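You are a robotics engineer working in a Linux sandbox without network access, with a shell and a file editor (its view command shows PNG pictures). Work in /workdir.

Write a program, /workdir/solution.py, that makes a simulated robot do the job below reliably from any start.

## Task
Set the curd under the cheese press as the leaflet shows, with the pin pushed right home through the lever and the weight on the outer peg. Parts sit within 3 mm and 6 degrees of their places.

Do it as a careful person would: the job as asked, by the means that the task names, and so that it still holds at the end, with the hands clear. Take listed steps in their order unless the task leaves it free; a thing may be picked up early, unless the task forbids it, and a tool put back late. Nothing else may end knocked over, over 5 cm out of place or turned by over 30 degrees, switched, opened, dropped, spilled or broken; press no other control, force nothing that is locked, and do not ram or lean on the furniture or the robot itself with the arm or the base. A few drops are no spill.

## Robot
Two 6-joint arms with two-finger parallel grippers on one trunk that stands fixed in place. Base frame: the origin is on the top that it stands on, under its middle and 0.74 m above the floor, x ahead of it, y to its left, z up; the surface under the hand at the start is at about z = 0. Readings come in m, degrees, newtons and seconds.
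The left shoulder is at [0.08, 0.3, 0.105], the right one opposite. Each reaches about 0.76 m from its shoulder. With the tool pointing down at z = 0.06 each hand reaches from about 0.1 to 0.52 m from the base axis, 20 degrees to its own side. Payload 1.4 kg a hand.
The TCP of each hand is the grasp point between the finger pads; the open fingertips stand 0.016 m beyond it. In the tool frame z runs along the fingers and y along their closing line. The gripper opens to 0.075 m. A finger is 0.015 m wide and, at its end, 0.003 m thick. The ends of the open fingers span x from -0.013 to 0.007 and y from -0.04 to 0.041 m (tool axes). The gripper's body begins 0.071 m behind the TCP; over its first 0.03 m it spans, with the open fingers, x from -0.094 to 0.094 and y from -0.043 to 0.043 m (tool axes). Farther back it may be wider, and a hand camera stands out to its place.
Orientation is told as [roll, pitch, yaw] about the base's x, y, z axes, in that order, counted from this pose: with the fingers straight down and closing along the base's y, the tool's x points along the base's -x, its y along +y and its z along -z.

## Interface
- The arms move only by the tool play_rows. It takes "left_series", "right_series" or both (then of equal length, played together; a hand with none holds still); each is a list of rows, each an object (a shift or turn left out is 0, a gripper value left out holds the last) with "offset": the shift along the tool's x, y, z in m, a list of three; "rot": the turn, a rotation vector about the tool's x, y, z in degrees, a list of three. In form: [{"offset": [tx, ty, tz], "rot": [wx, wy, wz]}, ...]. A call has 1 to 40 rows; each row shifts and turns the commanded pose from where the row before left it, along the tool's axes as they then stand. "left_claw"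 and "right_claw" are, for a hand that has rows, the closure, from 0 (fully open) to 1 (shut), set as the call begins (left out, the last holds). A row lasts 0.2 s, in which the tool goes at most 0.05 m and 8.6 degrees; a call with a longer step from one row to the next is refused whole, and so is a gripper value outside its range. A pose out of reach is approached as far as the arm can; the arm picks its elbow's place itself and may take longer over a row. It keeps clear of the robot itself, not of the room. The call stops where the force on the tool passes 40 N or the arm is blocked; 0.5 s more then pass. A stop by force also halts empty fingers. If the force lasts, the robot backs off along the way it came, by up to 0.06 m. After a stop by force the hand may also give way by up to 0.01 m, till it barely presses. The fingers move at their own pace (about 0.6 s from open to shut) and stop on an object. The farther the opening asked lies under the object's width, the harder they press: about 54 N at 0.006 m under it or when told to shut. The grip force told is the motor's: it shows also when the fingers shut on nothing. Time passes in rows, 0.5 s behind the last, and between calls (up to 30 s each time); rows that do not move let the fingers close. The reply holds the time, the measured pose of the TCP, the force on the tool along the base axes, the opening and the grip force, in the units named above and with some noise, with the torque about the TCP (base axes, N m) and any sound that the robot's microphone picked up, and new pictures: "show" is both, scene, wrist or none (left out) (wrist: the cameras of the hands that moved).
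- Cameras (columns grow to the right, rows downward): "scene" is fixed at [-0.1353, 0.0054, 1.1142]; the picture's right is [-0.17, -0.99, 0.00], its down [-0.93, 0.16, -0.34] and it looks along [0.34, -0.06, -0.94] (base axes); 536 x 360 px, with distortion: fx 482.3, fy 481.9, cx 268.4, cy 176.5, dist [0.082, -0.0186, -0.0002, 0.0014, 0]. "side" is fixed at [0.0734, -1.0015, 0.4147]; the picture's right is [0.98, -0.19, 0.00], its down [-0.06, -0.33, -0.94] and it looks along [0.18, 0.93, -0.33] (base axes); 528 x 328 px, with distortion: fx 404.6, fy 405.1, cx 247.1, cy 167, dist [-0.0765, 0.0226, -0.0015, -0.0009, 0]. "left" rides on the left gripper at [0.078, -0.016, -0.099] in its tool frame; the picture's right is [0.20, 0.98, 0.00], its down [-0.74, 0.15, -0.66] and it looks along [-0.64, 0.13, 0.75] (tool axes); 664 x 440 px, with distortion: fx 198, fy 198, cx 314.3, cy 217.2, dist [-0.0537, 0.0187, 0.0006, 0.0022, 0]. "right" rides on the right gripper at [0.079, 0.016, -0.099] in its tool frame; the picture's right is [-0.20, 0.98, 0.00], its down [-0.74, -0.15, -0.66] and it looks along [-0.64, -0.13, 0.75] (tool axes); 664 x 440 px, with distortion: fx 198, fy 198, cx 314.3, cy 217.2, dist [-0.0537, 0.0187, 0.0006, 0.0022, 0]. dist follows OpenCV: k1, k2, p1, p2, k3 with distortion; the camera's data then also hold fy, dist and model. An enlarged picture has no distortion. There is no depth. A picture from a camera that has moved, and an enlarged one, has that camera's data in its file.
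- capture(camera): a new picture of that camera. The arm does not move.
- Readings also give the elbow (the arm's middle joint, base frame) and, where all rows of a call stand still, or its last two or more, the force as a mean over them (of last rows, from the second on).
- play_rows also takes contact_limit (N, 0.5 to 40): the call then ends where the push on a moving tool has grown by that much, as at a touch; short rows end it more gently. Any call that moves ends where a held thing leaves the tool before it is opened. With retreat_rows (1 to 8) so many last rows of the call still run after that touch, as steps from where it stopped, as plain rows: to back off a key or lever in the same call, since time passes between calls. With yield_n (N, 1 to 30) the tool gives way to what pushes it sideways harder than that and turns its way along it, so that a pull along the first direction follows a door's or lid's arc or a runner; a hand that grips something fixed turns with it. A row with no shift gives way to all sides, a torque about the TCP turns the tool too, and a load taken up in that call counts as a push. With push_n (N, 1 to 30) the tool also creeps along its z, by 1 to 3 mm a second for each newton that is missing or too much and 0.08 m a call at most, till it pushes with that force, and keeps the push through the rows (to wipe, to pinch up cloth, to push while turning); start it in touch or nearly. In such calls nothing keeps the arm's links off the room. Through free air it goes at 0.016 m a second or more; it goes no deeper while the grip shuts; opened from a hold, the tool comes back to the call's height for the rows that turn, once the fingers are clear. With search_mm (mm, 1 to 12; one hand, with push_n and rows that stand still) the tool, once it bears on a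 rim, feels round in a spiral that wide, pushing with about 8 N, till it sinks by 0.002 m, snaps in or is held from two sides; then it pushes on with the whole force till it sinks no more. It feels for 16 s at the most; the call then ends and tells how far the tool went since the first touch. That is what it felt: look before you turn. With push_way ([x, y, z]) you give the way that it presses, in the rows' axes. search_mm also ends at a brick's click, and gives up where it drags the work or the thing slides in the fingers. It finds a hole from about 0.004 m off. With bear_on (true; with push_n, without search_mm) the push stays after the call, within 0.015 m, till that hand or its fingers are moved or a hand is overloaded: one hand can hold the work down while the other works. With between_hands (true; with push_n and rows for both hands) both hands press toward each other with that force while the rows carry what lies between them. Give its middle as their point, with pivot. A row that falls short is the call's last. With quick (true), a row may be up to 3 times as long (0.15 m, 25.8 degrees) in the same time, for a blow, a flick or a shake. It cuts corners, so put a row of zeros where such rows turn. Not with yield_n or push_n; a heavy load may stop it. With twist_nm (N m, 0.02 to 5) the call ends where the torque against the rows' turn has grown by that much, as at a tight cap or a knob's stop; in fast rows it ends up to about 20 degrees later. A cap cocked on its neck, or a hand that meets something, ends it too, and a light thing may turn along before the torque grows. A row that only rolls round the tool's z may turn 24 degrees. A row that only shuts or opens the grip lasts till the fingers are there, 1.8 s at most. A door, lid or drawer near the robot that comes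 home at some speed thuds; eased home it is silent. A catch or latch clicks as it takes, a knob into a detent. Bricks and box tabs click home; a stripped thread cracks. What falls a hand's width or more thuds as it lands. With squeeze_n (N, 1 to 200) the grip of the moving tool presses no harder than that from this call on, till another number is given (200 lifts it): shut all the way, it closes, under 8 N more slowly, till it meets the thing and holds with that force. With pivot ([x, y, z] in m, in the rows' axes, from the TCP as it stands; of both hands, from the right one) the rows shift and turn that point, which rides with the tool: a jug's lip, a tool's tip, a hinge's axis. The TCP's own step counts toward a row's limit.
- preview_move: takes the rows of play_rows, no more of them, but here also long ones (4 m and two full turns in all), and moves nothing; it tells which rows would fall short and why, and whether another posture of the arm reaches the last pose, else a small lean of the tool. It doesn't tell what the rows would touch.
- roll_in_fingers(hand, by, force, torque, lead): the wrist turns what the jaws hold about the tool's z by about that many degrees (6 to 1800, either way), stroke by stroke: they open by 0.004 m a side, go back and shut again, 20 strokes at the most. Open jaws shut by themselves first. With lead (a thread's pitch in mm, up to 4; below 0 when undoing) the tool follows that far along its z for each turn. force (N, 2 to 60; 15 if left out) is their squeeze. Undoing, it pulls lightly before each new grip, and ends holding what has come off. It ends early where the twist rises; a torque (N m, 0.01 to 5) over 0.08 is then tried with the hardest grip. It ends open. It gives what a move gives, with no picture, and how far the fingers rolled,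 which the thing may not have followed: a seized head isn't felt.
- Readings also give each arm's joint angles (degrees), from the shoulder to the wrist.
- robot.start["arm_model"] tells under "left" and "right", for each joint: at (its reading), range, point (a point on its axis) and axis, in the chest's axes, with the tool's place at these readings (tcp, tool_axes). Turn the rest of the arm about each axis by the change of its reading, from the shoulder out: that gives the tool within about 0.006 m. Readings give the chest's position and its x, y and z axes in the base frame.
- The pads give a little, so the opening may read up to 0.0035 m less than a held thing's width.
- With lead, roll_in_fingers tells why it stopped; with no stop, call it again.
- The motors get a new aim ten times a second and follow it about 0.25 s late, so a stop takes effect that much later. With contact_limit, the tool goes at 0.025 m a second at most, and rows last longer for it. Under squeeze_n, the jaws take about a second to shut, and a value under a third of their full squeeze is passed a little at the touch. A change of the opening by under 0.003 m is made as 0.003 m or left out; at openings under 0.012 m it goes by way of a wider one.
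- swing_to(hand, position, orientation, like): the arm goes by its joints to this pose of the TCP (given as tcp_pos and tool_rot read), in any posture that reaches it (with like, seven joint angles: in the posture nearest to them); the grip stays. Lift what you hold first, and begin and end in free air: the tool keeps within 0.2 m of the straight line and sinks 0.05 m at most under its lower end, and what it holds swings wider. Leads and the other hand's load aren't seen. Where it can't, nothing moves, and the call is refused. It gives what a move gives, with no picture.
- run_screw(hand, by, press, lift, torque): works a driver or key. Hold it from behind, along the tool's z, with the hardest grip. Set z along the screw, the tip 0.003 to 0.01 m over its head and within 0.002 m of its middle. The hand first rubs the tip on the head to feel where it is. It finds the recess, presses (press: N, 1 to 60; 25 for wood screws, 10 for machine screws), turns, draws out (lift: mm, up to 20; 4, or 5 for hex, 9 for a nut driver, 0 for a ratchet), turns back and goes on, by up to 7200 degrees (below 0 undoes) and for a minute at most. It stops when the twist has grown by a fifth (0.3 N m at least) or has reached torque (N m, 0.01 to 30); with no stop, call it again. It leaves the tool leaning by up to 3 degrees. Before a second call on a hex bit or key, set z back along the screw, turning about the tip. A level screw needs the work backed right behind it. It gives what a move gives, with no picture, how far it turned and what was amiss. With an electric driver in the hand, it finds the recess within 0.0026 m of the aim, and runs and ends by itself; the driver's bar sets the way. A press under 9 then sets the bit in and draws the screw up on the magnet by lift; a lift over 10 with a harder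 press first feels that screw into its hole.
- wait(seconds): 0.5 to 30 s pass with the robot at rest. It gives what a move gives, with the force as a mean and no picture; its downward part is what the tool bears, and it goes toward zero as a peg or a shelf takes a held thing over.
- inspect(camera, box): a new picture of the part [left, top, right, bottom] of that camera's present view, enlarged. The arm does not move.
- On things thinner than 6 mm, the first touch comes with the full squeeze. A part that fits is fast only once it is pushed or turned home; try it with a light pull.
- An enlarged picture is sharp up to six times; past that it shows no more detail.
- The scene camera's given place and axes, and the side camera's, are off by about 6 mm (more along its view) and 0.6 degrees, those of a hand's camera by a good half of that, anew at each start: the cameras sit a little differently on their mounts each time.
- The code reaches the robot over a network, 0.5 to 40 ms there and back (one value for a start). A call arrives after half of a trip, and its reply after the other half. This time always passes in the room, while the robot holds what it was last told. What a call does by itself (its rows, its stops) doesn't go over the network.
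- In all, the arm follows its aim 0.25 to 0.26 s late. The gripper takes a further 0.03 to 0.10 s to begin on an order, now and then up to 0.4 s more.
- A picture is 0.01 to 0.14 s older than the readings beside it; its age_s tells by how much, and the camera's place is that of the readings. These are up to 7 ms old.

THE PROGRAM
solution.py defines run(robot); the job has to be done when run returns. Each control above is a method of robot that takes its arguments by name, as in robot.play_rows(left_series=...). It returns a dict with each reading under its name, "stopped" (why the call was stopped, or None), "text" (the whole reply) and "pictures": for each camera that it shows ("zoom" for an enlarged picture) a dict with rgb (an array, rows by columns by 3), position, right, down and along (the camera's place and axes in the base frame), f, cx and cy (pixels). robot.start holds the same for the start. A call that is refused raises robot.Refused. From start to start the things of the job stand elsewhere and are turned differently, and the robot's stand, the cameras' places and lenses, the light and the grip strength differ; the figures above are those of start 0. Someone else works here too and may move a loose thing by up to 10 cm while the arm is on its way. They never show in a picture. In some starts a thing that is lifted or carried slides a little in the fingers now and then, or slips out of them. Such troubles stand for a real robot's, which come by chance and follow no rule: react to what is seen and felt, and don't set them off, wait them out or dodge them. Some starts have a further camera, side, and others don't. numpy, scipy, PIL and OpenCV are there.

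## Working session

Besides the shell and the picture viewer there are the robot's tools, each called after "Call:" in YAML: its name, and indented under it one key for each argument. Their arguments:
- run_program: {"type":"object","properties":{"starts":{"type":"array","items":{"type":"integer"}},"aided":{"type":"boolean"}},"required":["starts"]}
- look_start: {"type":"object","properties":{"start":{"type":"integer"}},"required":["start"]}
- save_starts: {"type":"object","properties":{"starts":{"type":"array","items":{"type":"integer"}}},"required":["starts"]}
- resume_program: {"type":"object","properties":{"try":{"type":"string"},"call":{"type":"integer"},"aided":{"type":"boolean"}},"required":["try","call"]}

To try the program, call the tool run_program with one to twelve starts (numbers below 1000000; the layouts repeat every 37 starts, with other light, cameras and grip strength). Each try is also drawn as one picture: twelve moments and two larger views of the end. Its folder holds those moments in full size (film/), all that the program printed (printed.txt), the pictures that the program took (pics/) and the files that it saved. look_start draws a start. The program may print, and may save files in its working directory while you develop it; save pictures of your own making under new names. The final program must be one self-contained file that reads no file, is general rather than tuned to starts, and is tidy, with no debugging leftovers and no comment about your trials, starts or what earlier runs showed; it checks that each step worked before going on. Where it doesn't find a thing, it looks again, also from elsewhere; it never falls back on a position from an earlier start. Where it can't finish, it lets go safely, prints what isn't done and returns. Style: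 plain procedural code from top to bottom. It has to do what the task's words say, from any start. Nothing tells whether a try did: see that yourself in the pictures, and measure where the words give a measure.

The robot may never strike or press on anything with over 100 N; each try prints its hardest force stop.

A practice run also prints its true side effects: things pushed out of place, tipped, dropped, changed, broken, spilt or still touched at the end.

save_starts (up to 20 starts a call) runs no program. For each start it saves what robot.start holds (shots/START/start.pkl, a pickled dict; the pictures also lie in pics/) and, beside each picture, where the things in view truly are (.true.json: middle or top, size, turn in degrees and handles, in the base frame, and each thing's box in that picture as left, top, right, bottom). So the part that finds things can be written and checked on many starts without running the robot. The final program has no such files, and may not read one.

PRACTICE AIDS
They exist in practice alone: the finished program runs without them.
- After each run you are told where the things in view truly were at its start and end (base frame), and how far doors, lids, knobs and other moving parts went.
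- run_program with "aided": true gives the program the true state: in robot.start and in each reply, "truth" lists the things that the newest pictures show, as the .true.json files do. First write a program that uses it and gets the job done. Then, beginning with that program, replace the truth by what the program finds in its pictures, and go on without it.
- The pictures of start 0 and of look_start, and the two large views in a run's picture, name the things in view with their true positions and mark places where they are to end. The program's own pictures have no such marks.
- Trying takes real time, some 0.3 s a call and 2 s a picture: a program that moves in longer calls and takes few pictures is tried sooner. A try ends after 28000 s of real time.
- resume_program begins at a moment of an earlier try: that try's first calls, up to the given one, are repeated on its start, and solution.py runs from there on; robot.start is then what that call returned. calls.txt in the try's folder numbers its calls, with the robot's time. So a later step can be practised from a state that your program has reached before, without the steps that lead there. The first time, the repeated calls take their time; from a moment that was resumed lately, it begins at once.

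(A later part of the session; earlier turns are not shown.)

Call:
run_program:
  starts: [0,2,13,16,17,19,8,10,9,38,42,43]

```text
start 0: the program ran to its end; ended at 516 s after 408 calls; force stops 0; side effects: none; picture: runs/025_start0/film.png
truly, at the start (base frame, m): whey dish middle [0.366, 0.279, 0.011], turned 107.0 degrees; cheese mould middle [0.405, -0.037, 0.035], turned 160.0 degrees; cheese curd middle [0.247, 0.169, 0.031], turned 98.0 degrees; wooden follower middle [0.09, -0.454, 0.018], turned 125.0 degrees; push rod middle [0.137, -0.185, 0.022], turned -126.0 degrees; press lever middle [0.446, -0.326, 0.035], turned -69.0 degrees; pivot pin middle [0.318, -0.195, 0.01], turned -40.0 degrees; iron weight middle [0.284, -0.349, 0.023], turned -163.0 degrees; lever rest middle [0.447, -0.328, 0.007], turned -69.0 degrees; pin rest middle [0.3, -0.275, 0.014], turned -90.0 degrees; rod rest middle [0.205, -0.365, 0.01], turned -90.0 degrees; curd slate middle [0.208, 0.183, 0.004], turned -63.0 degrees; ripening cheese middle [0.6, -0.415, 0.034], turned -90.0 degrees; leaflet middle [0.589, 0.1, 0.133], turned -85.0 degrees; ripening cheese middle [0.6, -0.49, 0.034], turned -90.0 degrees; ripening slats middle [0.6, -0.49, 0.007], turned -90.0 degrees
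truly, at the end (base frame, m): whey dish middle [0.249, -0.035, 0.031], turned 61.0 degrees; cheese mould middle [0.249, -0.034, 0.059], turned -155.0 degrees; cheese curd middle [0.25, -0.035, 0.048], turned 142.0 degrees; wooden follower middle [0.249, -0.033, 0.09], turned -41.0 degrees; push rod middle [0.249, -0.034, 0.116], turned 174.0 degrees; press lever middle [0.248, -0.053, 0.158], turned -91.0 degrees; pivot pin middle [0.243, 0.055, 0.15], turned -90.0 degrees; iron weight middle [0.245, -0.157, 0.183], turned -75.0 degrees
The curd is under the press.

start 2: the program ran to its end; ended at 580 s after 430 calls; force stops 0; side effects: none; picture: runs/025_start2/film.png
truly, at the start (base frame, m): whey dish middle [0.396, 0.253, 0.011], turned 70.0 degrees; cheese mould middle [0.346, 0.131, 0.035], turned 158.0 degrees; cheese curd middle [0.092, 0.104, 0.024], turned -61.0 degrees; wooden follower middle [0.152, -0.141, 0.018], turned 131.0 degrees; push rod middle [0.155, -0.489, 0.022], turned -29.0 degrees; press lever middle [0.556, -0.384, 0.026], turned 1.0 degrees; pivot pin middle [0.299, -0.32, 0.01], turned 1.0 degrees; iron weight middle [0.337, -0.528, 0.023], turned -130.0 degrees; pin rest middle [0.35, -0.325, 0.014], turned -90.0 degrees; curd slate middle [0.275, 0.245, 0.004], turned -90.0 degrees; lever rest middle [0.479, -0.417, 0.007], turned -84.0 degrees; rod rest middle [0.255, -0.415, 0.01], turned -90.0 degrees; leaflet middle [0.575, -0.065, 0.133], turned -101.0 degrees; ripening cheese middle [0.65, -0.465, 0.034], turned -90.0 degrees; ripening cheese middle [0.65, -0.54, 0.034], turned -90.0 degrees; ripening slats middle [0.65, -0.54, 0.007], turned -90.0 degrees
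truly, at the end (base frame, m): whey dish middle [0.299, -0.084, 0.031], turned 85.0 degrees; cheese mould middle [0.299, -0.084, 0.059], turned -80.0 degrees; wooden follower middle [0.299, -0.084, 0.09], turned 100.0 degrees; push rod middle [0.299, -0.084, 0.116], turned 61.0 degrees; press lever middle [0.301, -0.103, 0.158], turned -90.0 degrees; pivot pin middle [0.292, 0.005, 0.15], turned -90.0 degrees; iron weight middle [0.3, -0.206, 0.183], turned -70.0 degrees
The curd is under the press.

start 13: the program ran to its end; ended at 565 s after 436 calls; force stops 0; side effects: none; picture: runs/025_start13/film.png
truly, at the start (base frame, m): whey dish middle [0.446, 0.027, 0.011], turned 176.0 degrees; cheese mould middle [0.406, 0.275, 0.035], turned -100.0 degrees; cheese curd middle [0.185, 0.378, 0.031], turned -175.0 degrees; wooden follower middle [0.164, -0.063, 0.018], turned 115.0 degrees; push rod middle [0.149, -0.181, 0.022], turned -27.0 degrees; press lever middle [0.468, -0.246, 0.035], turned -92.0 degrees; pivot pin middle [0.369, -0.171, 0.01], turned -89.0 degrees; iron weight middle [0.235, -0.247, 0.023], turned -91.0 degrees; pin rest middle [0.35, -0.225, 0.014], turned -90.0 degrees; lever rest middle [0.468, -0.249, 0.007], turned -92.0 degrees; rod rest middle [0.255, -0.315, 0.01], turned -90.0 degrees; curd slate middle [0.221, 0.371, 0.004], turned -84.0 degrees; ripening cheese middle [0.65, -0.365, 0.034], turned -90.0 degrees; leaflet middle [0.633, 0.108, 0.133], turned -92.0 degrees; ripening cheese middle [0.65, -0.44, 0.034], turned -90.0 degrees; ripening slats middle [0.65, -0.44, 0.007], turned -90.0 degrees
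truly, at the end (base frame, m): whey dish middle [0.301, 0.016, 0.031], turned -128.0 degrees; cheese mould middle [0.301, 0.016, 0.059], turned 6.0 degrees; cheese curd middle [0.301, 0.018, 0.048], turned 155.0 degrees; wooden follower middle [0.301, 0.016, 0.09], turned 129.0 degrees; push rod middle [0.301, 0.016, 0.116], turned -12.0 degrees; press lever middle [0.299, -0.003, 0.158], turned -91.0 degrees; pivot pin middle [0.293, 0.105, 0.15], turned -90.0 degrees; iron weight middle [0.298, -0.107, 0.182], turned -108.0 degrees
The curd is under the press.

start 16: the program ran to its end; ended at 702 s after 534 calls; force stops 0; side effects: none; picture: runs/025_start16/film.png
truly, at the start (base frame, m): whey dish middle [0.416, 0.334, 0.011], turned -86.0 degrees; cheese mould middle [0.229, 0.257, 0.035], turned -170.0 degrees; cheese curd middle [0.094, 0.066, 0.024], turned 26.0 degrees; wooden follower middle [0.17, -0.055, 0.018], turned -48.0 degrees; push rod middle [0.406, -0.371, 0.022], turned 84.0 degrees; press lever middle [0.497, -0.121, 0.021], turned 102.0 degrees; pivot pin middle [0.381, -0.135, 0.01], turned -102.0 degrees; iron weight middle [0.353, -0.267, 0.023], turned -119.0 degrees; lever rest middle [0.474, -0.23, 0.007], turned -86.0 degrees; rod rest middle [0.255, -0.265, 0.01], turned -90.0 degrees; pin rest middle [0.338, -0.158, 0.014], turned -112.0 degrees; curd slate middle [0.275, 0.395, 0.004], turned -90.0 degrees; ripening cheese middle [0.65, -0.315, 0.034], turned -90.0 degrees; ripening cheese middle [0.65, -0.39, 0.034], turned -90.0 degrees; ripening slats middle [0.65, -0.39, 0.007], turned -90.0 degrees; leaflet middle [0.652, 0.128, 0.133], turned -89.0 degrees
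truly, at the end (base frame, m): whey dish middle [0.299, 0.065, 0.031], turned -118.0 degrees; cheese mould middle [0.299, 0.066, 0.059], turned 115.0 degrees; cheese curd middle [0.301, 0.065, 0.048], turned -64.0 degrees; wooden follower middle [0.299, 0.066, 0.09], turned -48.0 degrees; push rod middle [0.299, 0.066, 0.116], turned 132.0 degrees; press lever middle [0.3, 0.047, 0.158], turned -90.0 degrees; pivot pin middle [0.292, 0.155, 0.15], turned -90.0 degrees; iron weight middle [0.299, -0.056, 0.182], turned -90.0 degrees
Trouble: stopped in row 6 (left hand): the held thing left the tool; the commanded pose is now the measured one
Trouble: stopped in row 5 (right hand): the held thing left the tool; the commanded pose is now the measured one
The curd is under the press.

start 17: the program ran to its end; ended at 545 s after 438 calls; force stops 0; side effects: none; picture: runs/025_start17/film.png
truly, at the start (base frame, m): whey dish middle [0.413, 0.249, 0.011], turned 21.0 degrees; cheese mould middle [0.163, 0.085, 0.035], turned -117.0 degrees; cheese curd middle [0.202, 0.179, 0.024], turned -105.0 degrees; wooden follower middle [0.255, -0.426, 0.018], turned -130.0 degrees; push rod middle [0.184, -0.003, 0.022], turned 88.0 degrees; press lever middle [0.472, -0.105, 0.028], turned 91.0 degrees; pivot pin middle [0.354, -0.154, 0.01], turned -73.0 degrees; iron weight middle [0.221, -0.202, 0.023], turned 83.0 degrees; lever rest middle [0.44, -0.281, 0.007], turned -99.0 degrees; pin rest middle [0.35, -0.225, 0.014], turned -90.0 degrees; curd slate middle [0.275, 0.345, 0.004], turned -90.0 degrees; rod rest middle [0.255, -0.315, 0.01], turned -90.0 degrees; ripening cheese middle [0.65, -0.365, 0.034], turned -90.0 degrees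; ripening cheese middle [0.65, -0.44, 0.034], turned -90.0 degrees; ripening slats middle [0.65, -0.44, 0.007], turned -90.0 degrees; ripening cheese middle [0.65, -0.515, 0.034], turned -90.0 degrees
truly, at the end (base frame, m): whey dish middle [0.3, 0.016, 0.031], turned -9.0 degrees; cheese mould middle [0.301, 0.015, 0.059], turned -117.0 degrees; cheese curd middle [0.3, 0.014, 0.048], turned -134.0 degrees; wooden follower middle [0.3, 0.015, 0.09], turned -41.0 degrees; push rod middle [0.3, 0.015, 0.116], turned 73.0 degrees; press lever middle [0.299, -0.003, 0.158], turned -91.0 degrees; pivot pin middle [0.292, 0.105, 0.15], turned -90.0 degrees; iron weight middle [0.297, -0.107, 0.183], turned 52.0 degrees
The curd is under the press.

start 19: the program ran to its end; ended at 511 s after 431 calls; force stops 0; side effects: none; picture: runs/025_start19/film.png
truly, at the start (base frame, m): whey dish middle [0.411, 0.295, 0.011], turned -116.0 degrees; cheese mould middle [0.152, 0.078, 0.035], turned 115.0 degrees; cheese curd middle [0.176, 0.239, 0.024], turned 80.0 degrees; wooden follower middle [0.472, 0.069, 0.018], turned 92.0 degrees; push rod middle [0.398, -0.104, 0.022], turned -37.0 degrees; press lever middle [0.426, -0.346, 0.031], turned -108.0 degrees; pivot pin middle [0.464, -0.098, 0.01], turned 14.0 degrees; iron weight middle [0.234, -0.183, 0.023], turned -7.0 degrees; lever rest middle [0.399, -0.305, 0.007], turned -97.0 degrees; pin rest middle [0.35, -0.175, 0.014], turned -90.0 degrees; rod rest middle [0.255, -0.265, 0.01], turned -90.0 degrees; curd slate middle [0.275, 0.395, 0.004], turned -90.0 degrees; ripening cheese middle [0.65, -0.315, 0.034], turned -90.0 degrees; ripening cheese middle [0.65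, -0.39, 0.034], turned -90.0 degrees; ripening slats middle [0.65, -0.39, 0.007], turned -90.0 degrees; ripening cheese middle [0.65, -0.465, 0.034], turned -90.0 degrees
truly, at the end (base frame, m): whey dish middle [0.3, 0.065, 0.031], turned 129.0 degrees; cheese mould middle [0.301, 0.065, 0.059], turned -66.0 degrees; cheese curd middle [0.3, 0.066, 0.048], turned 66.0 degrees; wooden follower middle [0.3, 0.065, 0.09], turned 107.0 degrees; push rod middle [0.3, 0.065, 0.116], turned -7.0 degrees; press lever middle [0.299, 0.047, 0.158], turned -91.0 degrees; pivot pin middle [0.292, 0.155, 0.15], turned -90.0 degrees; iron weight middle [0.297, -0.056, 0.183], turned -38.0 degrees
The curd is under the press.

start 8: the program ran to its end; ended at 572 s after 433 calls; force stops 0; side effects: none; picture: runs/025_start8/film.png
truly, at the start (base frame, m): whey dish middle [0.425, 0.091, 0.011], turned 168.0 degrees; cheese mould middle [0.361, 0.232, 0.035], turned 133.0 degrees; cheese curd middle [0.252, 0.223, 0.024], turned 126.0 degrees; wooden follower middle [0.314, -0.404, 0.018], turned -28.0 degrees; push rod middle [0.416, -0.127, 0.022], turned -67.0 degrees; press lever middle [0.445, -0.297, 0.035], turned -90.0 degrees; pivot pin middle [0.289, -0.217, 0.01], turned 177.0 degrees; iron weight middle [0.328, -0.315, 0.023], turned -113.0 degrees; lever rest middle [0.445, -0.3, 0.007], turned -90.0 degrees; curd slate middle [0.275, 0.345, 0.004], turned -90.0 degrees; rod rest middle [0.255, -0.315, 0.01], turned -90.0 degrees; pin rest middle [0.247, -0.223, 0.014], turned -99.0 degrees; ripening cheese middle [0.65, -0.365, 0.034], turned -90.0 degrees; ripening cheese middle [0.65, -0.44, 0.034], turned -90.0 degrees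; ripening slats middle [0.65, -0.44, 0.007], turned -90.0 degrees; leaflet middle [0.63, 0.08, 0.133], turned -87.0 degrees
truly, at the end (base frame, m): whey dish middle [0.3, 0.016, 0.031], turned 109.0 degrees; cheese mould middle [0.301, 0.015, 0.059], turned -122.0 degrees; cheese curd middle [0.3, 0.014, 0.048], turned 141.0 degrees; wooden follower middle [0.3, 0.015, 0.09], turned 77.0 degrees; push rod middle [0.3, 0.015, 0.116], turned -53.0 degrees; press lever middle [0.3, -0.003, 0.158], turned -90.0 degrees; pivot pin middle [0.292, 0.105, 0.15], turned 90.0 degrees; iron weight middle [0.3, -0.106, 0.182], turned -61.0 degrees
Trouble: stopped in row 5 (right hand): the held thing left the tool; the commanded pose is now the measured one
The curd is under the press.

start 10: the program ran to its end; ended at 536 s after 418 calls; force stops 0; side effects: none; picture: runs/025_start10/film.png
truly, at the start (base frame, m): whey dish middle [0.386, 0.235, 0.011], turned -48.0 degrees; cheese mould middle [0.201, 0.292, 0.035], turned 176.0 degrees; cheese curd middle [0.139, 0.162, 0.024], turned 64.0 degrees; wooden follower middle [0.274, -0.394, 0.018], turned 128.0 degrees; push rod middle [0.464, -0.233, 0.022], turned -162.0 degrees; press lever middle [0.389, -0.268, 0.035], turned -92.0 degrees; pivot pin middle [0.359, -0.056, 0.01], turned -31.0 degrees; iron weight middle [0.292, -0.246, 0.023], turned 28.0 degrees; lever rest middle [0.389, -0.271, 0.007], turned -92.0 degrees; pin rest middle [0.3, -0.175, 0.014], turned -90.0 degrees; ripening cheese middle [0.6, -0.315, 0.034], turned -90.0 degrees; rod rest middle [0.205, -0.265, 0.01], turned -90.0 degrees; curd slate middle [0.225, 0.395, 0.004], turned -90.0 degrees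; ripening cheese middle [0.6, -0.39, 0.034], turned -90.0 degrees; ripening slats middle [0.6, -0.39, 0.007], turned -90.0 degrees; leaflet middle [0.575, 0.093, 0.133], turned -90.0 degrees
truly, at the end (base frame, m): whey dish middle [0.25, 0.065, 0.031], turned -153.0 degrees; cheese mould middle [0.25, 0.065, 0.059], turned -81.0 degrees; cheese curd middle [0.252, 0.064, 0.048], turned 30.0 degrees; wooden follower middle [0.25, 0.065, 0.09], turned -128.0 degrees; push rod middle [0.25, 0.064, 0.116], turned -117.0 degrees; press lever middle [0.25, 0.047, 0.158], turned -90.0 degrees; pivot pin middle [0.243, 0.155, 0.15], turned -89.0 degrees; iron weight middle [0.248, -0.057, 0.182], turned 42.0 degrees
Trouble: stopped in row 6 (left hand): the held thing left the tool; the commanded pose is now the measured one
The curd is under the press.

start 9: the program ran to its end; ended at 478 s after 387 calls; force stops 0; side effects: none; picture: runs/025_start9/film.png
truly, at the start (base frame, m): whey dish middle [0.396, 0.17, 0.011], turned 93.0 degrees; cheese mould middle [0.184, 0.279, 0.035], turned -178.0 degrees; cheese curd middle [0.104, 0.079, 0.024], turned -152.0 degrees; wooden follower middle [0.03, -0.167, 0.018], turned -53.0 degrees; push rod middle [0.139, -0.096, 0.022], turned 160.0 degrees; press lever middle [0.442, -0.062, 0.021], turned -87.0 degrees; pivot pin middle [0.332, -0.103, 0.01], turned 147.0 degrees; iron weight middle [0.32, -0.293, 0.023], turned -57.0 degrees; lever rest middle [0.402, -0.179, 0.007], turned -92.0 degrees; pin rest middle [0.3, -0.175, 0.014], turned -90.0 degrees; ripening cheese middle [0.6, -0.315, 0.034], turned -90.0 degrees; rod rest middle [0.205, -0.265, 0.01], turned -90.0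 degrees; curd slate middle [0.225, 0.395, 0.004], turned -90.0 degrees; ripening cheese middle [0.6, -0.39, 0.034], turned -90.0 degrees; ripening slats middle [0.6, -0.39, 0.007], turned -90.0 degrees; ripening cheese middle [0.6, -0.465, 0.034], turned -90.0 degrees
truly, at the end (base frame, m): whey dish middle [0.25, 0.066, 0.031], turned -10.0 degrees; cheese mould middle [0.251, 0.065, 0.059], turned -13.0 degrees; cheese curd middle [0.252, 0.066, 0.048], turned 178.0 degrees; wooden follower middle [0.25, 0.064, 0.09], turned -38.0 degrees; push rod middle [0.25, 0.064, 0.116], turned 160.0 degrees; press lever middle [0.25, 0.047, 0.158], turned -90.0 degrees; pivot pin middle [0.242, 0.155, 0.15], turned -90.0 degrees; iron weight middle [0.249, -0.056, 0.182], turned 16.0 degrees
The curd is under the press.

start 38: the program ran to its end; ended at 492 s after 391 calls; force stops 0; side effects: none; picture: runs/025_start38/film.png
truly, at the start (base frame, m): whey dish middle [0.131, 0.133, 0.011], turned 6.0 degrees; cheese mould middle [0.154, -0.115, 0.035], turned -61.0 degrees; cheese curd middle [0.209, 0.368, 0.029], turned -110.0 degrees; wooden follower middle [0.158, -0.308, 0.018], turned 152.0 degrees; push rod middle [0.172, -0.003, 0.022], turned 17.0 degrees; press lever middle [0.461, -0.301, 0.035], turned -83.0 degrees; pivot pin middle [0.327, -0.314, 0.01], turned -24.0 degrees; iron weight middle [0.359, -0.448, 0.023], turned 143.0 degrees; lever rest middle [0.461, -0.304, 0.007], turned -83.0 degrees; pin rest middle [0.35, -0.225, 0.014], turned -90.0 degrees; rod rest middle [0.255, -0.315, 0.01], turned -90.0 degrees; curd slate middle [0.262, 0.363, 0.004], turned -90.0 degrees; ripening cheese middle [0.65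, -0.365, 0.034], turned -90.0 degrees; ripening cheese middle [0.65, -0.44, 0.034], turned -90.0 degrees; ripening slats middle [0.65, -0.44, 0.007], turned -90.0 degrees; leaflet middle [0.612, 0.062, 0.133], turned -87.0 degrees
truly, at the end (base frame, m): whey dish middle [0.3, 0.014, 0.031], turned 5.0 degrees; cheese mould middle [0.301, 0.014, 0.059], turned 102.0 degrees; cheese curd middle [0.301, 0.015, 0.048], turned 93.0 degrees; wooden follower middle [0.3, 0.014, 0.09], turned 165.0 degrees; push rod middle [0.3, 0.013, 0.116], turned 2.0 degrees; press lever middle [0.3, -0.003, 0.158], turned -90.0 degrees; pivot pin middle [0.292, 0.105, 0.15], turned -89.0 degrees; iron weight middle [0.299, -0.106, 0.183], turned -147.0 degrees
The curd is under the press.

start 42: the program ran to its end; ended at 494 s after 378 calls; force stops 0; side effects: none; picture: runs/025_start42/film.png
truly, at the start (base frame, m): whey dish middle [0.402, 0.128, 0.011], turned 104.0 degrees; cheese mould middle [0.186, 0.069, 0.035], turned -93.0 degrees; cheese curd middle [0.133, 0.153, 0.024], turned -67.0 degrees; wooden follower middle [0.135, -0.182, 0.018], turned -136.0 degrees; push rod middle [0.229, -0.497, 0.022], turned 118.0 degrees; press lever middle [0.448, -0.444, 0.035], turned -89.0 degrees; pivot pin middle [0.382, -0.164, 0.008], turned -14.0 degrees; iron weight middle [0.331, -0.412, 0.023], turned -163.0 degrees; pin rest middle [0.35, -0.325, 0.014], turned -90.0 degrees; curd slate middle [0.275, 0.245, 0.004], turned -90.0 degrees; lever rest middle [0.448, -0.446, 0.007], turned -89.0 degrees; rod rest middle [0.255, -0.415, 0.01], turned -90.0 degrees; leaflet middle [0.623, -0.107, 0.133], turned -81.0 degrees; ripening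 cheese middle [0.65, -0.465, 0.034], turned -90.0 degrees; ripening cheese middle [0.65, -0.54, 0.034], turned -90.0 degrees; ripening slats middle [0.65, -0.54, 0.007], turned -90.0 degrees
truly, at the end (base frame, m): whey dish middle [0.299, -0.085, 0.031], turned 148.0 degrees; cheese mould middle [0.299, -0.085, 0.059], turned -93.0 degrees; cheese curd middle [0.298, -0.087, 0.048], turned -116.0 degrees; wooden follower middle [0.299, -0.086, 0.09], turned -1.0 degrees; push rod middle [0.299, -0.086, 0.116], turned -153.0 degrees; press lever middle [0.3, -0.103, 0.158], turned -90.0 degrees; pivot pin middle [0.293, 0.005, 0.15], turned 90.0 degrees; iron weight middle [0.299, -0.205, 0.183], turned -118.0 degrees
The curd is under the press.

start 43: the program ran to its end; ended at 546 s after 437 calls; force stops 0; side effects: none; picture: runs/025_start43/film.png
truly, at the start (base frame, m): whey dish middle [0.449, 0.037, 0.011], turned -89.0 degrees; cheese mould middle [0.13, 0.085, 0.035], turned 124.0 degrees; cheese curd middle [0.357, 0.29, 0.031], turned -113.0 degrees; wooden follower middle [0.128, -0.117, 0.018], turned 20.0 degrees; push rod middle [0.498, -0.229, 0.022], turned 50.0 degrees; press lever middle [0.426, -0.384, 0.035], turned -87.0 degrees; pivot pin middle [0.271, -0.228, 0.01], turned 117.0 degrees; iron weight middle [0.258, -0.461, 0.023], turned -45.0 degrees; curd slate middle [0.377, 0.308, 0.004], turned -119.0 degrees; pin rest middle [0.35, -0.275, 0.014], turned -90.0 degrees; lever rest middle [0.442, -0.398, 0.007], turned -83.0 degrees; rod rest middle [0.255, -0.365, 0.01], turned -90.0 degrees; ripening cheese middle [0.65, -0.415, 0.034], turned -90.0 degrees; ripening cheese middle [0.65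, -0.49, 0.034], turned -90.0 degrees; ripening slats middle [0.65, -0.49, 0.007], turned -90.0 degrees; leaflet middle [0.643, 0.052, 0.133], turned -88.0 degrees
truly, at the end (base frame, m): whey dish middle [0.299, -0.035, 0.031], turned -60.0 degrees; cheese mould middle [0.299, -0.036, 0.059], turned 110.0 degrees; cheese curd middle [0.297, -0.036, 0.048], turned -161.0 degrees; wooden follower middle [0.299, -0.036, 0.09], turned -11.0 degrees; push rod middle [0.299, -0.036, 0.116], turned 95.0 degrees; press lever middle [0.3, -0.053, 0.158], turned -90.0 degrees; pivot pin middle [0.292, 0.055, 0.15], turned -90.0 degrees; iron weight middle [0.3, -0.156, 0.183], turned 45.0 degrees
The curd is under the press.
```

```bash
cd /workdir; wc -l src/*; cat dev/go.sh; cat dev/build.sh; cat dev/lg.sh; ls runs | tail -30
```

```text
   151 src/a_core.py
   269 src/b_shapes.py
   172 src/c_vision.py
   142 src/d_arms.py
   208 src/e_motion.py
   191 src/f_search.py
    98 src/g_survey.py
   278 src/h_hand.py
   226 src/i_plan.py
   353 src/j_steps.py
    28 src/y_debug.py
  2116 total
#!/bin/bash
# go.sh [resume pattern]
cd /workdir; dev/build.sh; echo "RESUME='$1'" >> solution.py; python -c "import ast;ast.parse(open('solution.py').read())"; python -m pyflakes solution.py 2>/dev/null
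#!/bin/bash
# build.sh [extra dev file ...]
cd /workdir; cat src/[a-y]_*.py "$@" > solution.py
#!/bin/bash
# lg.sh START from-pattern nlines [extra exclude]
d=$(ls -d /workdir/runs/*_start$1 | tail -1); grep -v "misfit\|^calibrate\|^press\|^checkpoint${4:+\\|$4}" $d/log.txt | sed -n "/$2/,\$p" | tr -s ' ' | tr '\n' '|' | sed 's/|\[v\([0-9]*\)_[a-z_ ]*\]/ v\1/g' | tr '|' '\n' | cut -c1-150 | head -${3:-60}
020_start1
020_start11
020_start15
020_start6
021_start6
022_start11
023_start11
023_start12
023_start15
023_start18
024_start13
024_start14
024_start2
024_start3
024_start4
024_start5
024_start7
024_start9
025_start0
025_start10
025_start13
025_start16
025_start17
025_start19
025_start2
025_start38
025_start42
025_start43
025_start8
025_start9
```

```bash
cd /workdir; cat src/j_steps.py
```

```text
# ---------------------------------------------------------------- the steps

def approach(cell, arm, name, spot):
    """Bring the open hand close over a part, looking at it on the way. Gives the tool pose for taking it."""
    set_fingers(cell, arm, min(arm["gap"], opening(PARTS[name]["holds"][1][0])))
    if name == "lever":
        for posture in viewpoints(cell, arm, name, cell["things"][name]):
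            travel(cell, arm, posture)
            if look_again(cell, arm, name):
                break
    for looks in range(8):
        there = looks > 0 and look_again(cell, arm, name)
        route, arm["width"] = plan_take(cell, arm, name, spot, looks > 0)
        close = route[0] @ shift(-0.035 * Z)
        if there and miss(tool_pose(arm), close) < 10 * MM:
            set_fingers(cell, arm, opening(arm["width"]))
            settle(cell, arm, close, 0.8 * MM)
            return route[0]
        if there and miss(tool_pose(arm), route[-1]) < 20 * MM:
            set_fingers(cell, arm, opening(arm["width"]))
            settle(cell, arm, close, 2 * MM)
        else:
            travel(cell, arm, posture_for(arm, route[-1]))
            set_fingers(cell, arm, opening(arm["width"]))
    raise Trouble(f"the {name} is never where it is expected")


def take(cell, arm, name, spot):
    make_way(cell, arm)
    checkpoint(cell, name)  #dbg
    tool = approach(cell, arm, name, spot)
    if feel_to(cell, arm, tool, 14, 0.005) < 4 * MM:
        set_fingers(cell, arm, 0, PARTS[name]["squeeze"])
    say("closed", name, arm["gap"], np.round(gap_between(tool_pose(arm), tool) * UNITS, 1))  #dbg
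    if not holding(arm):
        set_fingers(cell, arm, opening(arm["width"]))
        withdraw(cell, arm)
        raise Trouble(f"the fingers did not close on the {name} as they should")
    grip = inverse(tool_pose(arm)) @ cell["things"].pop(name)
    grip[1, 3] = (inverse(tool) @ tool_pose(arm) @ grip)[1, 3]
    arm.update(held=name, grip=grip, load=PARTS[name]["mass"])
    expect_free(cell, glide(cell, arm, shift(0.04 * Z) @ tool, 0.008))
    check_grip(cell, arm)


def check_grip(cell, arm):
    if not measure_grip(cell, arm):
        raise Trouble(f"the {arm['held']} is not in the fingers as it should be")


def least_turn(name, frame, grip, tool):
    """The tool pose that gives a part this pose, but for its spin, with the least turn from the given one."""
    tools = frame @ turn(2, np.arange(0, 0.1 if name == "lever" else 360, 0.25) * DEG) @ grip
    return tools[(tools[:, :3, :3] * tool[:3, :3]).sum((1, 2)).argmax()]


def has_shifted(arm, grip):
    return miss(inverse(arm["grip"]), inverse(grip)) > 12 * MM


def let_go(cell, arm):
    cell["things"][arm["held"]] = tool_pose(arm) @ arm["grip"]
    set_fingers(cell, arm, opening(arm["width"]))
    arm.update(held=None, load=0)
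    withdraw(cell, arm)


def carry_to_spot(cell, arm, wanted):
    """Bring the held part over the wanted spot if that can be, else over the best other one.

    Gives that spot, and the angle by which the table will have to swing the part in the fingers.
    """
    name, frame = arm["held"], tool_pose(arm) @ arm["grip"]
    options = [] if wanted is None else [(3, wanted)]
    for bonus, lies in ((0, steady_lies(name)), (-2, side_lies(name, frame))):
        options += [(bonus, spot) for spot in free_spots(cell, name, lies, frame[:3, 3])[:40]] if lies else []
    swings = span(30, 15) * DEG
    rated = [on_table_ratings(cell, arm, name, spot, *held_grips(arm, swings)) for _, spot in options]
    ratings, routes = [np.concatenate(column) for column in zip(*rated)]
    bonuses = np.concatenate([bonus - 2 * np.linalg.norm(spot[:3, 3] - frame[:3, 3]) - 12 * abs(swings) for bonus, spot in options])
    best = best_agreed(cell, arm, ratings + bonuses[:, None], routes)
    if best is None:
        raise Trouble(f"there is no place to put the {name} down")
    travel(cell, arm, posture_for(arm, above_table(arm, arm["aim"], 0.035)))
    return options[best[0] // len(swings)][1], swings[best[0] % len(swings)]


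def above_table(arm, tool, height):
    return shift((height - carry(tool @ arm["grip"], BODIES[arm["held"]]["skin"])[:, 2].min()) * Z) @ tool


def set_down(cell, arm, spot):
    for _ in range(3):
        grip = arm["grip"]
        spot, swing = carry_to_spot(cell, arm, spot)
        measure_grip(cell, arm)
        if not has_shifted(arm, grip):
            break
    tool = least_turn(arm["held"], spot, inverse(arm["grip"]) @ swung(swing), arm["aim"])
    settle(cell, arm, above_table(arm, tool, 0.012), 1.5 * MM)
    feel_to(cell, arm, shift(-0.5 * MM * Z) @ tool, 8)
    arm["grip"] = swung(-swing) @ arm["grip"]
    let_go(cell, arm)
    cell["relays"] += 1


def carry_to_seat(cell, arm, name):
    """Bring the held part before its seat, making sure on the way that it has not shifted in the fingers. Gives the way in."""
    for _ in range(4):
        ratings, routes = seat_ratings(cell, arm, name, *held_grips(arm))
        grip, best = arm["grip"], best_agreed(cell, arm, ratings, routes)
        if best is None:
            break
        travel(cell, arm, posture_for(arm, routes[best][-2]))
        check_grip(cell, arm)
        if not has_shifted(arm, grip):
            hover = backed_out(name, seat_of(cell, name), PARTS[name]["entry"] + HOVER)[best[1]]
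            expect_free(cell, glide(cell, arm, least_turn(name, hover, inverse(arm["grip"]), arm["aim"])))
            return best[1]
    raise Trouble(f"the {name} cannot be put in as it is held")


def slide_in(cell, arm, name, seat, way, aside):
    """Line the held part up with its seat and slide it in, watching it in the fingers. Tells if it got there; if not, it is drawn back."""
    entry, out, grip = PARTS[name]["entry"], way_out(name, seat), inverse(arm["grip"])
    sight = seat[:3, 3] + entry * out - (tool_pose(arm) @ camera_mount(arm))[:3, 3]
    seat = shift(aside * (seat[:3, 1] if name == "lever" else unit(sight - out * (sight @ out)))) @ seat
    # The lever comes down clear of the fork's back wall, and goes up to that wall at the bottom.
    clear = shift(4 * MM * seat[:3, 0] * (name == "lever")) @ seat
    stops = [(clear, entry - 11 * MM)] * (name in ("lever", "pin")) + [(seat, held_back(name, grip[None])[0])]

    def tool_at(frame, stretch):
        return least_turn(name, backed_out(name, frame, stretch)[way], grip, arm["aim"])

    settle(cell, arm, tool_at(clear, entry + 4 * MM), 0.5 * MM)
    inside = False
    try:
        if name == "lever":  # should its nose bear on a cheek of the fork, a sweep to both sides lets it drop in
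            for sweep in (0, 4, -4, 0):
                glide(cell, arm, tool_at(clear @ shift(sweep * MM * Y), entry - 5 * MM), 0.003)
        for frame, stretch in stops:
            if name == "lever" and frame is seat:
                feel_to(cell, arm, tool_at(clear, 3 * MM), 12)
                glide(cell, arm, tool_at(seat, 3 * MM), 0.002, contact_limit=12)
            feel_to(cell, arm, tool_at(frame, stretch), 20 if name == "pin" else 12)
            measure_grip(cell, arm)
            height, beside, tilt = seat_error(name, backed_out(name, seat, stretch)[way], tool_pose(arm) @ arm["grip"])
            say("inside", name, np.round([height * 1000, beside * 1000, tilt / DEG], 1))  #dbg
            inside = height < (9 * MM if name in ("curd", "pin") and frame is seat else 4.5 * MM) and beside < 8 * MM and tilt < 8 * DEG
            if not inside:
                break
    finally:
        if not inside:
            glide(cell, arm, tool_at(clear, entry + HOVER), 0.008)
    return inside


def put_in(cell, arm, name):
    """Carry the held part to its seat, line it up by sight, slide it in and let go."""
    way, grip = carry_to_seat(cell, arm, name), arm["grip"]
    for aside in (0, 0, 2.5, -2.5, 0, 5, -5):
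        seat = sight_host(cell, arm, PARTS[name]["host"]) @ PARTS[name]["seat"]
        check_grip(cell, arm)
        if has_shifted(arm, grip):
            way, grip = carry_to_seat(cell, arm, name), arm["grip"]
        elif slide_in(cell, arm, name, seat, way, aside * MM):
            return let_go(cell, arm)
    cell["upset"] = True
    raise Trouble(f"the {name} does not go in")


def push_pin(cell, arm, force):
    """Push the pin's head up to the post with the shut fingertips."""
    seat = seat_of(cell, "pin")
    out, tools = way_out("pin", seat), seat @ SPINS["pin"] @ PUSHES[:, None]
    back = seat_error("pin", seat, cell["things"]["pin"])[0] + 0.02
    routes = np.stack([shift(out * step) @ tools for step in (-0.005, back / 2, back)], 2)
    ratings = rate_routes(cell, arm, "pin", routes, tools[..., 2, 2] < 0.3, np.zeros(len(tools))) - 3 * miss(tools, tool_pose(arm))
    set_fingers(cell, arm, 0)
    best = best_agreed(cell, arm, ratings, routes)
    if best is None:
        raise Trouble("the pin's head is out of reach")
    travel(cell, arm, posture_for(arm, routes[best][-1]))
    tool = press_offset(cell, arm)[0] @ tools[best]
    settle(cell, arm, shift(out * (back - 0.008)) @ tool, MM)
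    stopped = glide(cell, arm, shift(-0.018 * out) @ tool, 0.002, contact_limit=force)
    say("push", np.round(gap_between(tool_pose(arm), tool) * UNITS, 1), arm["force"], stopped and stopped[:90])  #dbg
    glide(cell, arm, shift(out * 0.03) @ tool, 0.008)
    cell["things"]["pin"] = seat


def is_seated(cell, arm, name):
    """Look whether a part sits in its place."""
    sight_placed(cell, arm, name)
    if name not in cell["things"]:
        return False
    height, beside, tilt = seat_error(name, seat_of(cell, name), cell["things"][name])
    say("seated", name, np.round([height * 1000, beside * 1000, tilt / DEG], 1))  #dbg
    highest = height + tilt * (0 if name in ("curd", "pin") else min(BODIES[name]["size"], 0.05))
    return height > -8 * MM and highest < {"pin": 1.4, "curd": 5}.get(name, 3.5) * MM and beside < 4 * MM and tilt < 8 * DEG


def review(cell, arm):
    """Look at the topmost fitted part, from a second side if need be; while it is amiss, take it off the list."""
    while cell["fitted"]:
        name = cell["fitted"][-1]
        seat = seat_of(cell, name)
        for posture in viewpoints(cell, arm, name, seat):
            travel(cell, arm, posture)
            if is_seated(cell, arm, name):
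                return
        cell["fitted"].pop()
        cell["lost at"] = seat[:3, 3] * (1, 1, 0)


def pin_in_hole(cell):
    height, beside, tilt = seat_error("pin", seat_of(cell, "pin"), cell["things"]["pin"])
    return height < 0.04 and beside < 6 * MM and tilt < 12 * DEG


def clear_for_lever(cell):
    """Move the pin or the weight aside if the fitted lever would be in the way of taking it. Tells if one was moved."""
    later = dict(cell, things=dict(cell["things"], lever=seat_of(cell, "lever")),
                 walls=cell["walls"] + placed(BODIES["lever"]["solids"], cell["things"]["lever"]))
    for name in ("pin", "weight"):
        if name in cell["things"] and cell["relays"] < 3:
            arm, spot = choose_move(cell, name, later)
            if spot is not None:
                take(cell, arm, name, spot)
                set_down(cell, arm, spot)
                return True
    return False


def next_step(cell):
    """Bring the next part to its seat, or a part to where it can be better taken from."""
    name = list(PARTS)[len(cell["fitted"])]
    say("=====", name)  #dbg
    if name not in cell["things"]:
        survey(cell)
    if name not in cell["things"]:
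        look_around(cell, name)
    if name == "lever" and clear_for_lever(cell):
        return
    if name == "pin" and pin_in_hole(cell):
        arm = min(ready_arms(cell), key=parked)
        push_pin(cell, arm, 35)
    else:
        arm, spot = choose_move(cell, name, cell)
        if arm is None:
            cell["lost at"] = cell["things"].pop(name)[:3, 3] * (1, 1, 0)
            look_around(cell, name)
            raise Trouble(f"the {name} cannot be taken as it lies")
        take(cell, arm, name, spot)
        if spot is not None:
            return set_down(cell, arm, spot)
        put_in(cell, arm, name)
        if name == "pin":
            push_pin(cell, arm, 20)
    cell["fitted"].append(name)
    cell["upset"] = True
    review(cell, arm)
    cell["upset"] = False
    if name not in cell["fitted"]:
        raise Trouble(f"the {name} does not sit right")
    cell["relays"] = 0


def recover(cell):
    """After a trouble: empty the hands, and check the press if something may have been disturbed."""
    for arm in cell["arms"].values():
        name = arm["held"]
        if name:
            set_fingers(cell, arm, 0, PARTS[name]["squeeze"])
        if name and holding(arm):
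            set_down(cell, arm, None)
        elif name:
            arm.update(held=None, load=0)
            cell.update({"upset": True, "lost at": tool_pose(arm)[:3, 3] * (1, 1, 0)})
            cell["empty"].pop(name, None)
            is_next = name == list(PARTS)[len(cell["fitted"])]
            if is_next and np.linalg.norm((tool_pose(arm) @ arm["grip"] - seat_of(cell, name))[:3, 3]) < PARTS[name]["entry"] + 0.05:
                cell["fitted"].append(name)
    if cell["upset"] and ready_arms(cell):
        arm = min(ready_arms(cell), key=parked)
        make_way(cell, arm)
        review(cell, arm)
    cell["upset"] = False


def set_up(robot):
    arms = {hand: dict(hand=hand, errors=USUAL_ERRORS, calibrated=False, sightings=[], tones=[], held=None, load=0, aim=None, shunned=[])
            for hand in HANDS}
    cell = {"robot": robot, "arms": arms, "scene": camera_pose(robot.start["pictures"]["scene"]), "dice": np.random.default_rng(0),
            "things": {}, "walls": [], "fitted": [], "empty": {}, "lost at": 0.3 * X, "relays": 0, "upset": False}
    note_readings(cell, robot.start)
    for arm in arms.values():
        play_joints(cell, arm, [lift_toward_ready(arm["q"], 1), READY])
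    return cell


def get_bearings(cell):
    """Find the things and calibrate the arms, as far as that is not yet done."""
    if "press" not in cell["things"]:
        survey(cell)
    for arm in reversed(cell["arms"].values()):
        if not arm["sightings"]:
            make_way(cell, arm)
            calibrate(cell, arm)


def note_trouble(cell, trouble):
    """Tell of a trouble, and make the poses that led to it less attractive."""
    say("TROUBLE", trouble)  #dbg
    print("Trouble:", trouble)
    for arm in cell["arms"].values():
        if arm["aim"] is not None:
            arm["shunned"].append((arm["aim"], 25 * MM, 0.7))
        arm["aim"] = None


def finish(cell):
    """Let go of whatever is still held, as low as it goes, and take the hands clear."""
    for arm in cell["arms"].values():
        try:
            if arm["held"]:
                feel_to(cell, arm, shift(-tool_pose(arm)[2, 3] * Z) @ tool_pose(arm), 8)
                let_go(cell, arm)
            park(cell, arm)
        except (Trouble, cell["robot"].Refused) as trouble:
            note_trouble(cell, trouble)


def run(robot):
    cell = set_up(robot) if not RESUME else resume(robot)
    cell["robot"] = Counted(robot) if not RESUME else cell["robot"]  #dbg
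    attempts = [0] * (len(PARTS) + 1)
    while attempts[len(cell["fitted"])] < 12:
        attempts[len(cell["fitted"])] += 1
        try:
            recover(cell)
            get_bearings(cell)
            if len(cell["fitted"]) == len(PARTS):
                break
            next_step(cell)
        except (Trouble, robot.Refused) as trouble:
            note_trouble(cell, trouble)
    finish(cell)
    say("END", cell["fitted"])  #dbg
    missing = [name for name in PARTS if name not in cell["fitted"]]
    print("Not done: " + ", ".join(missing) if missing else "The curd is under the press.")
```

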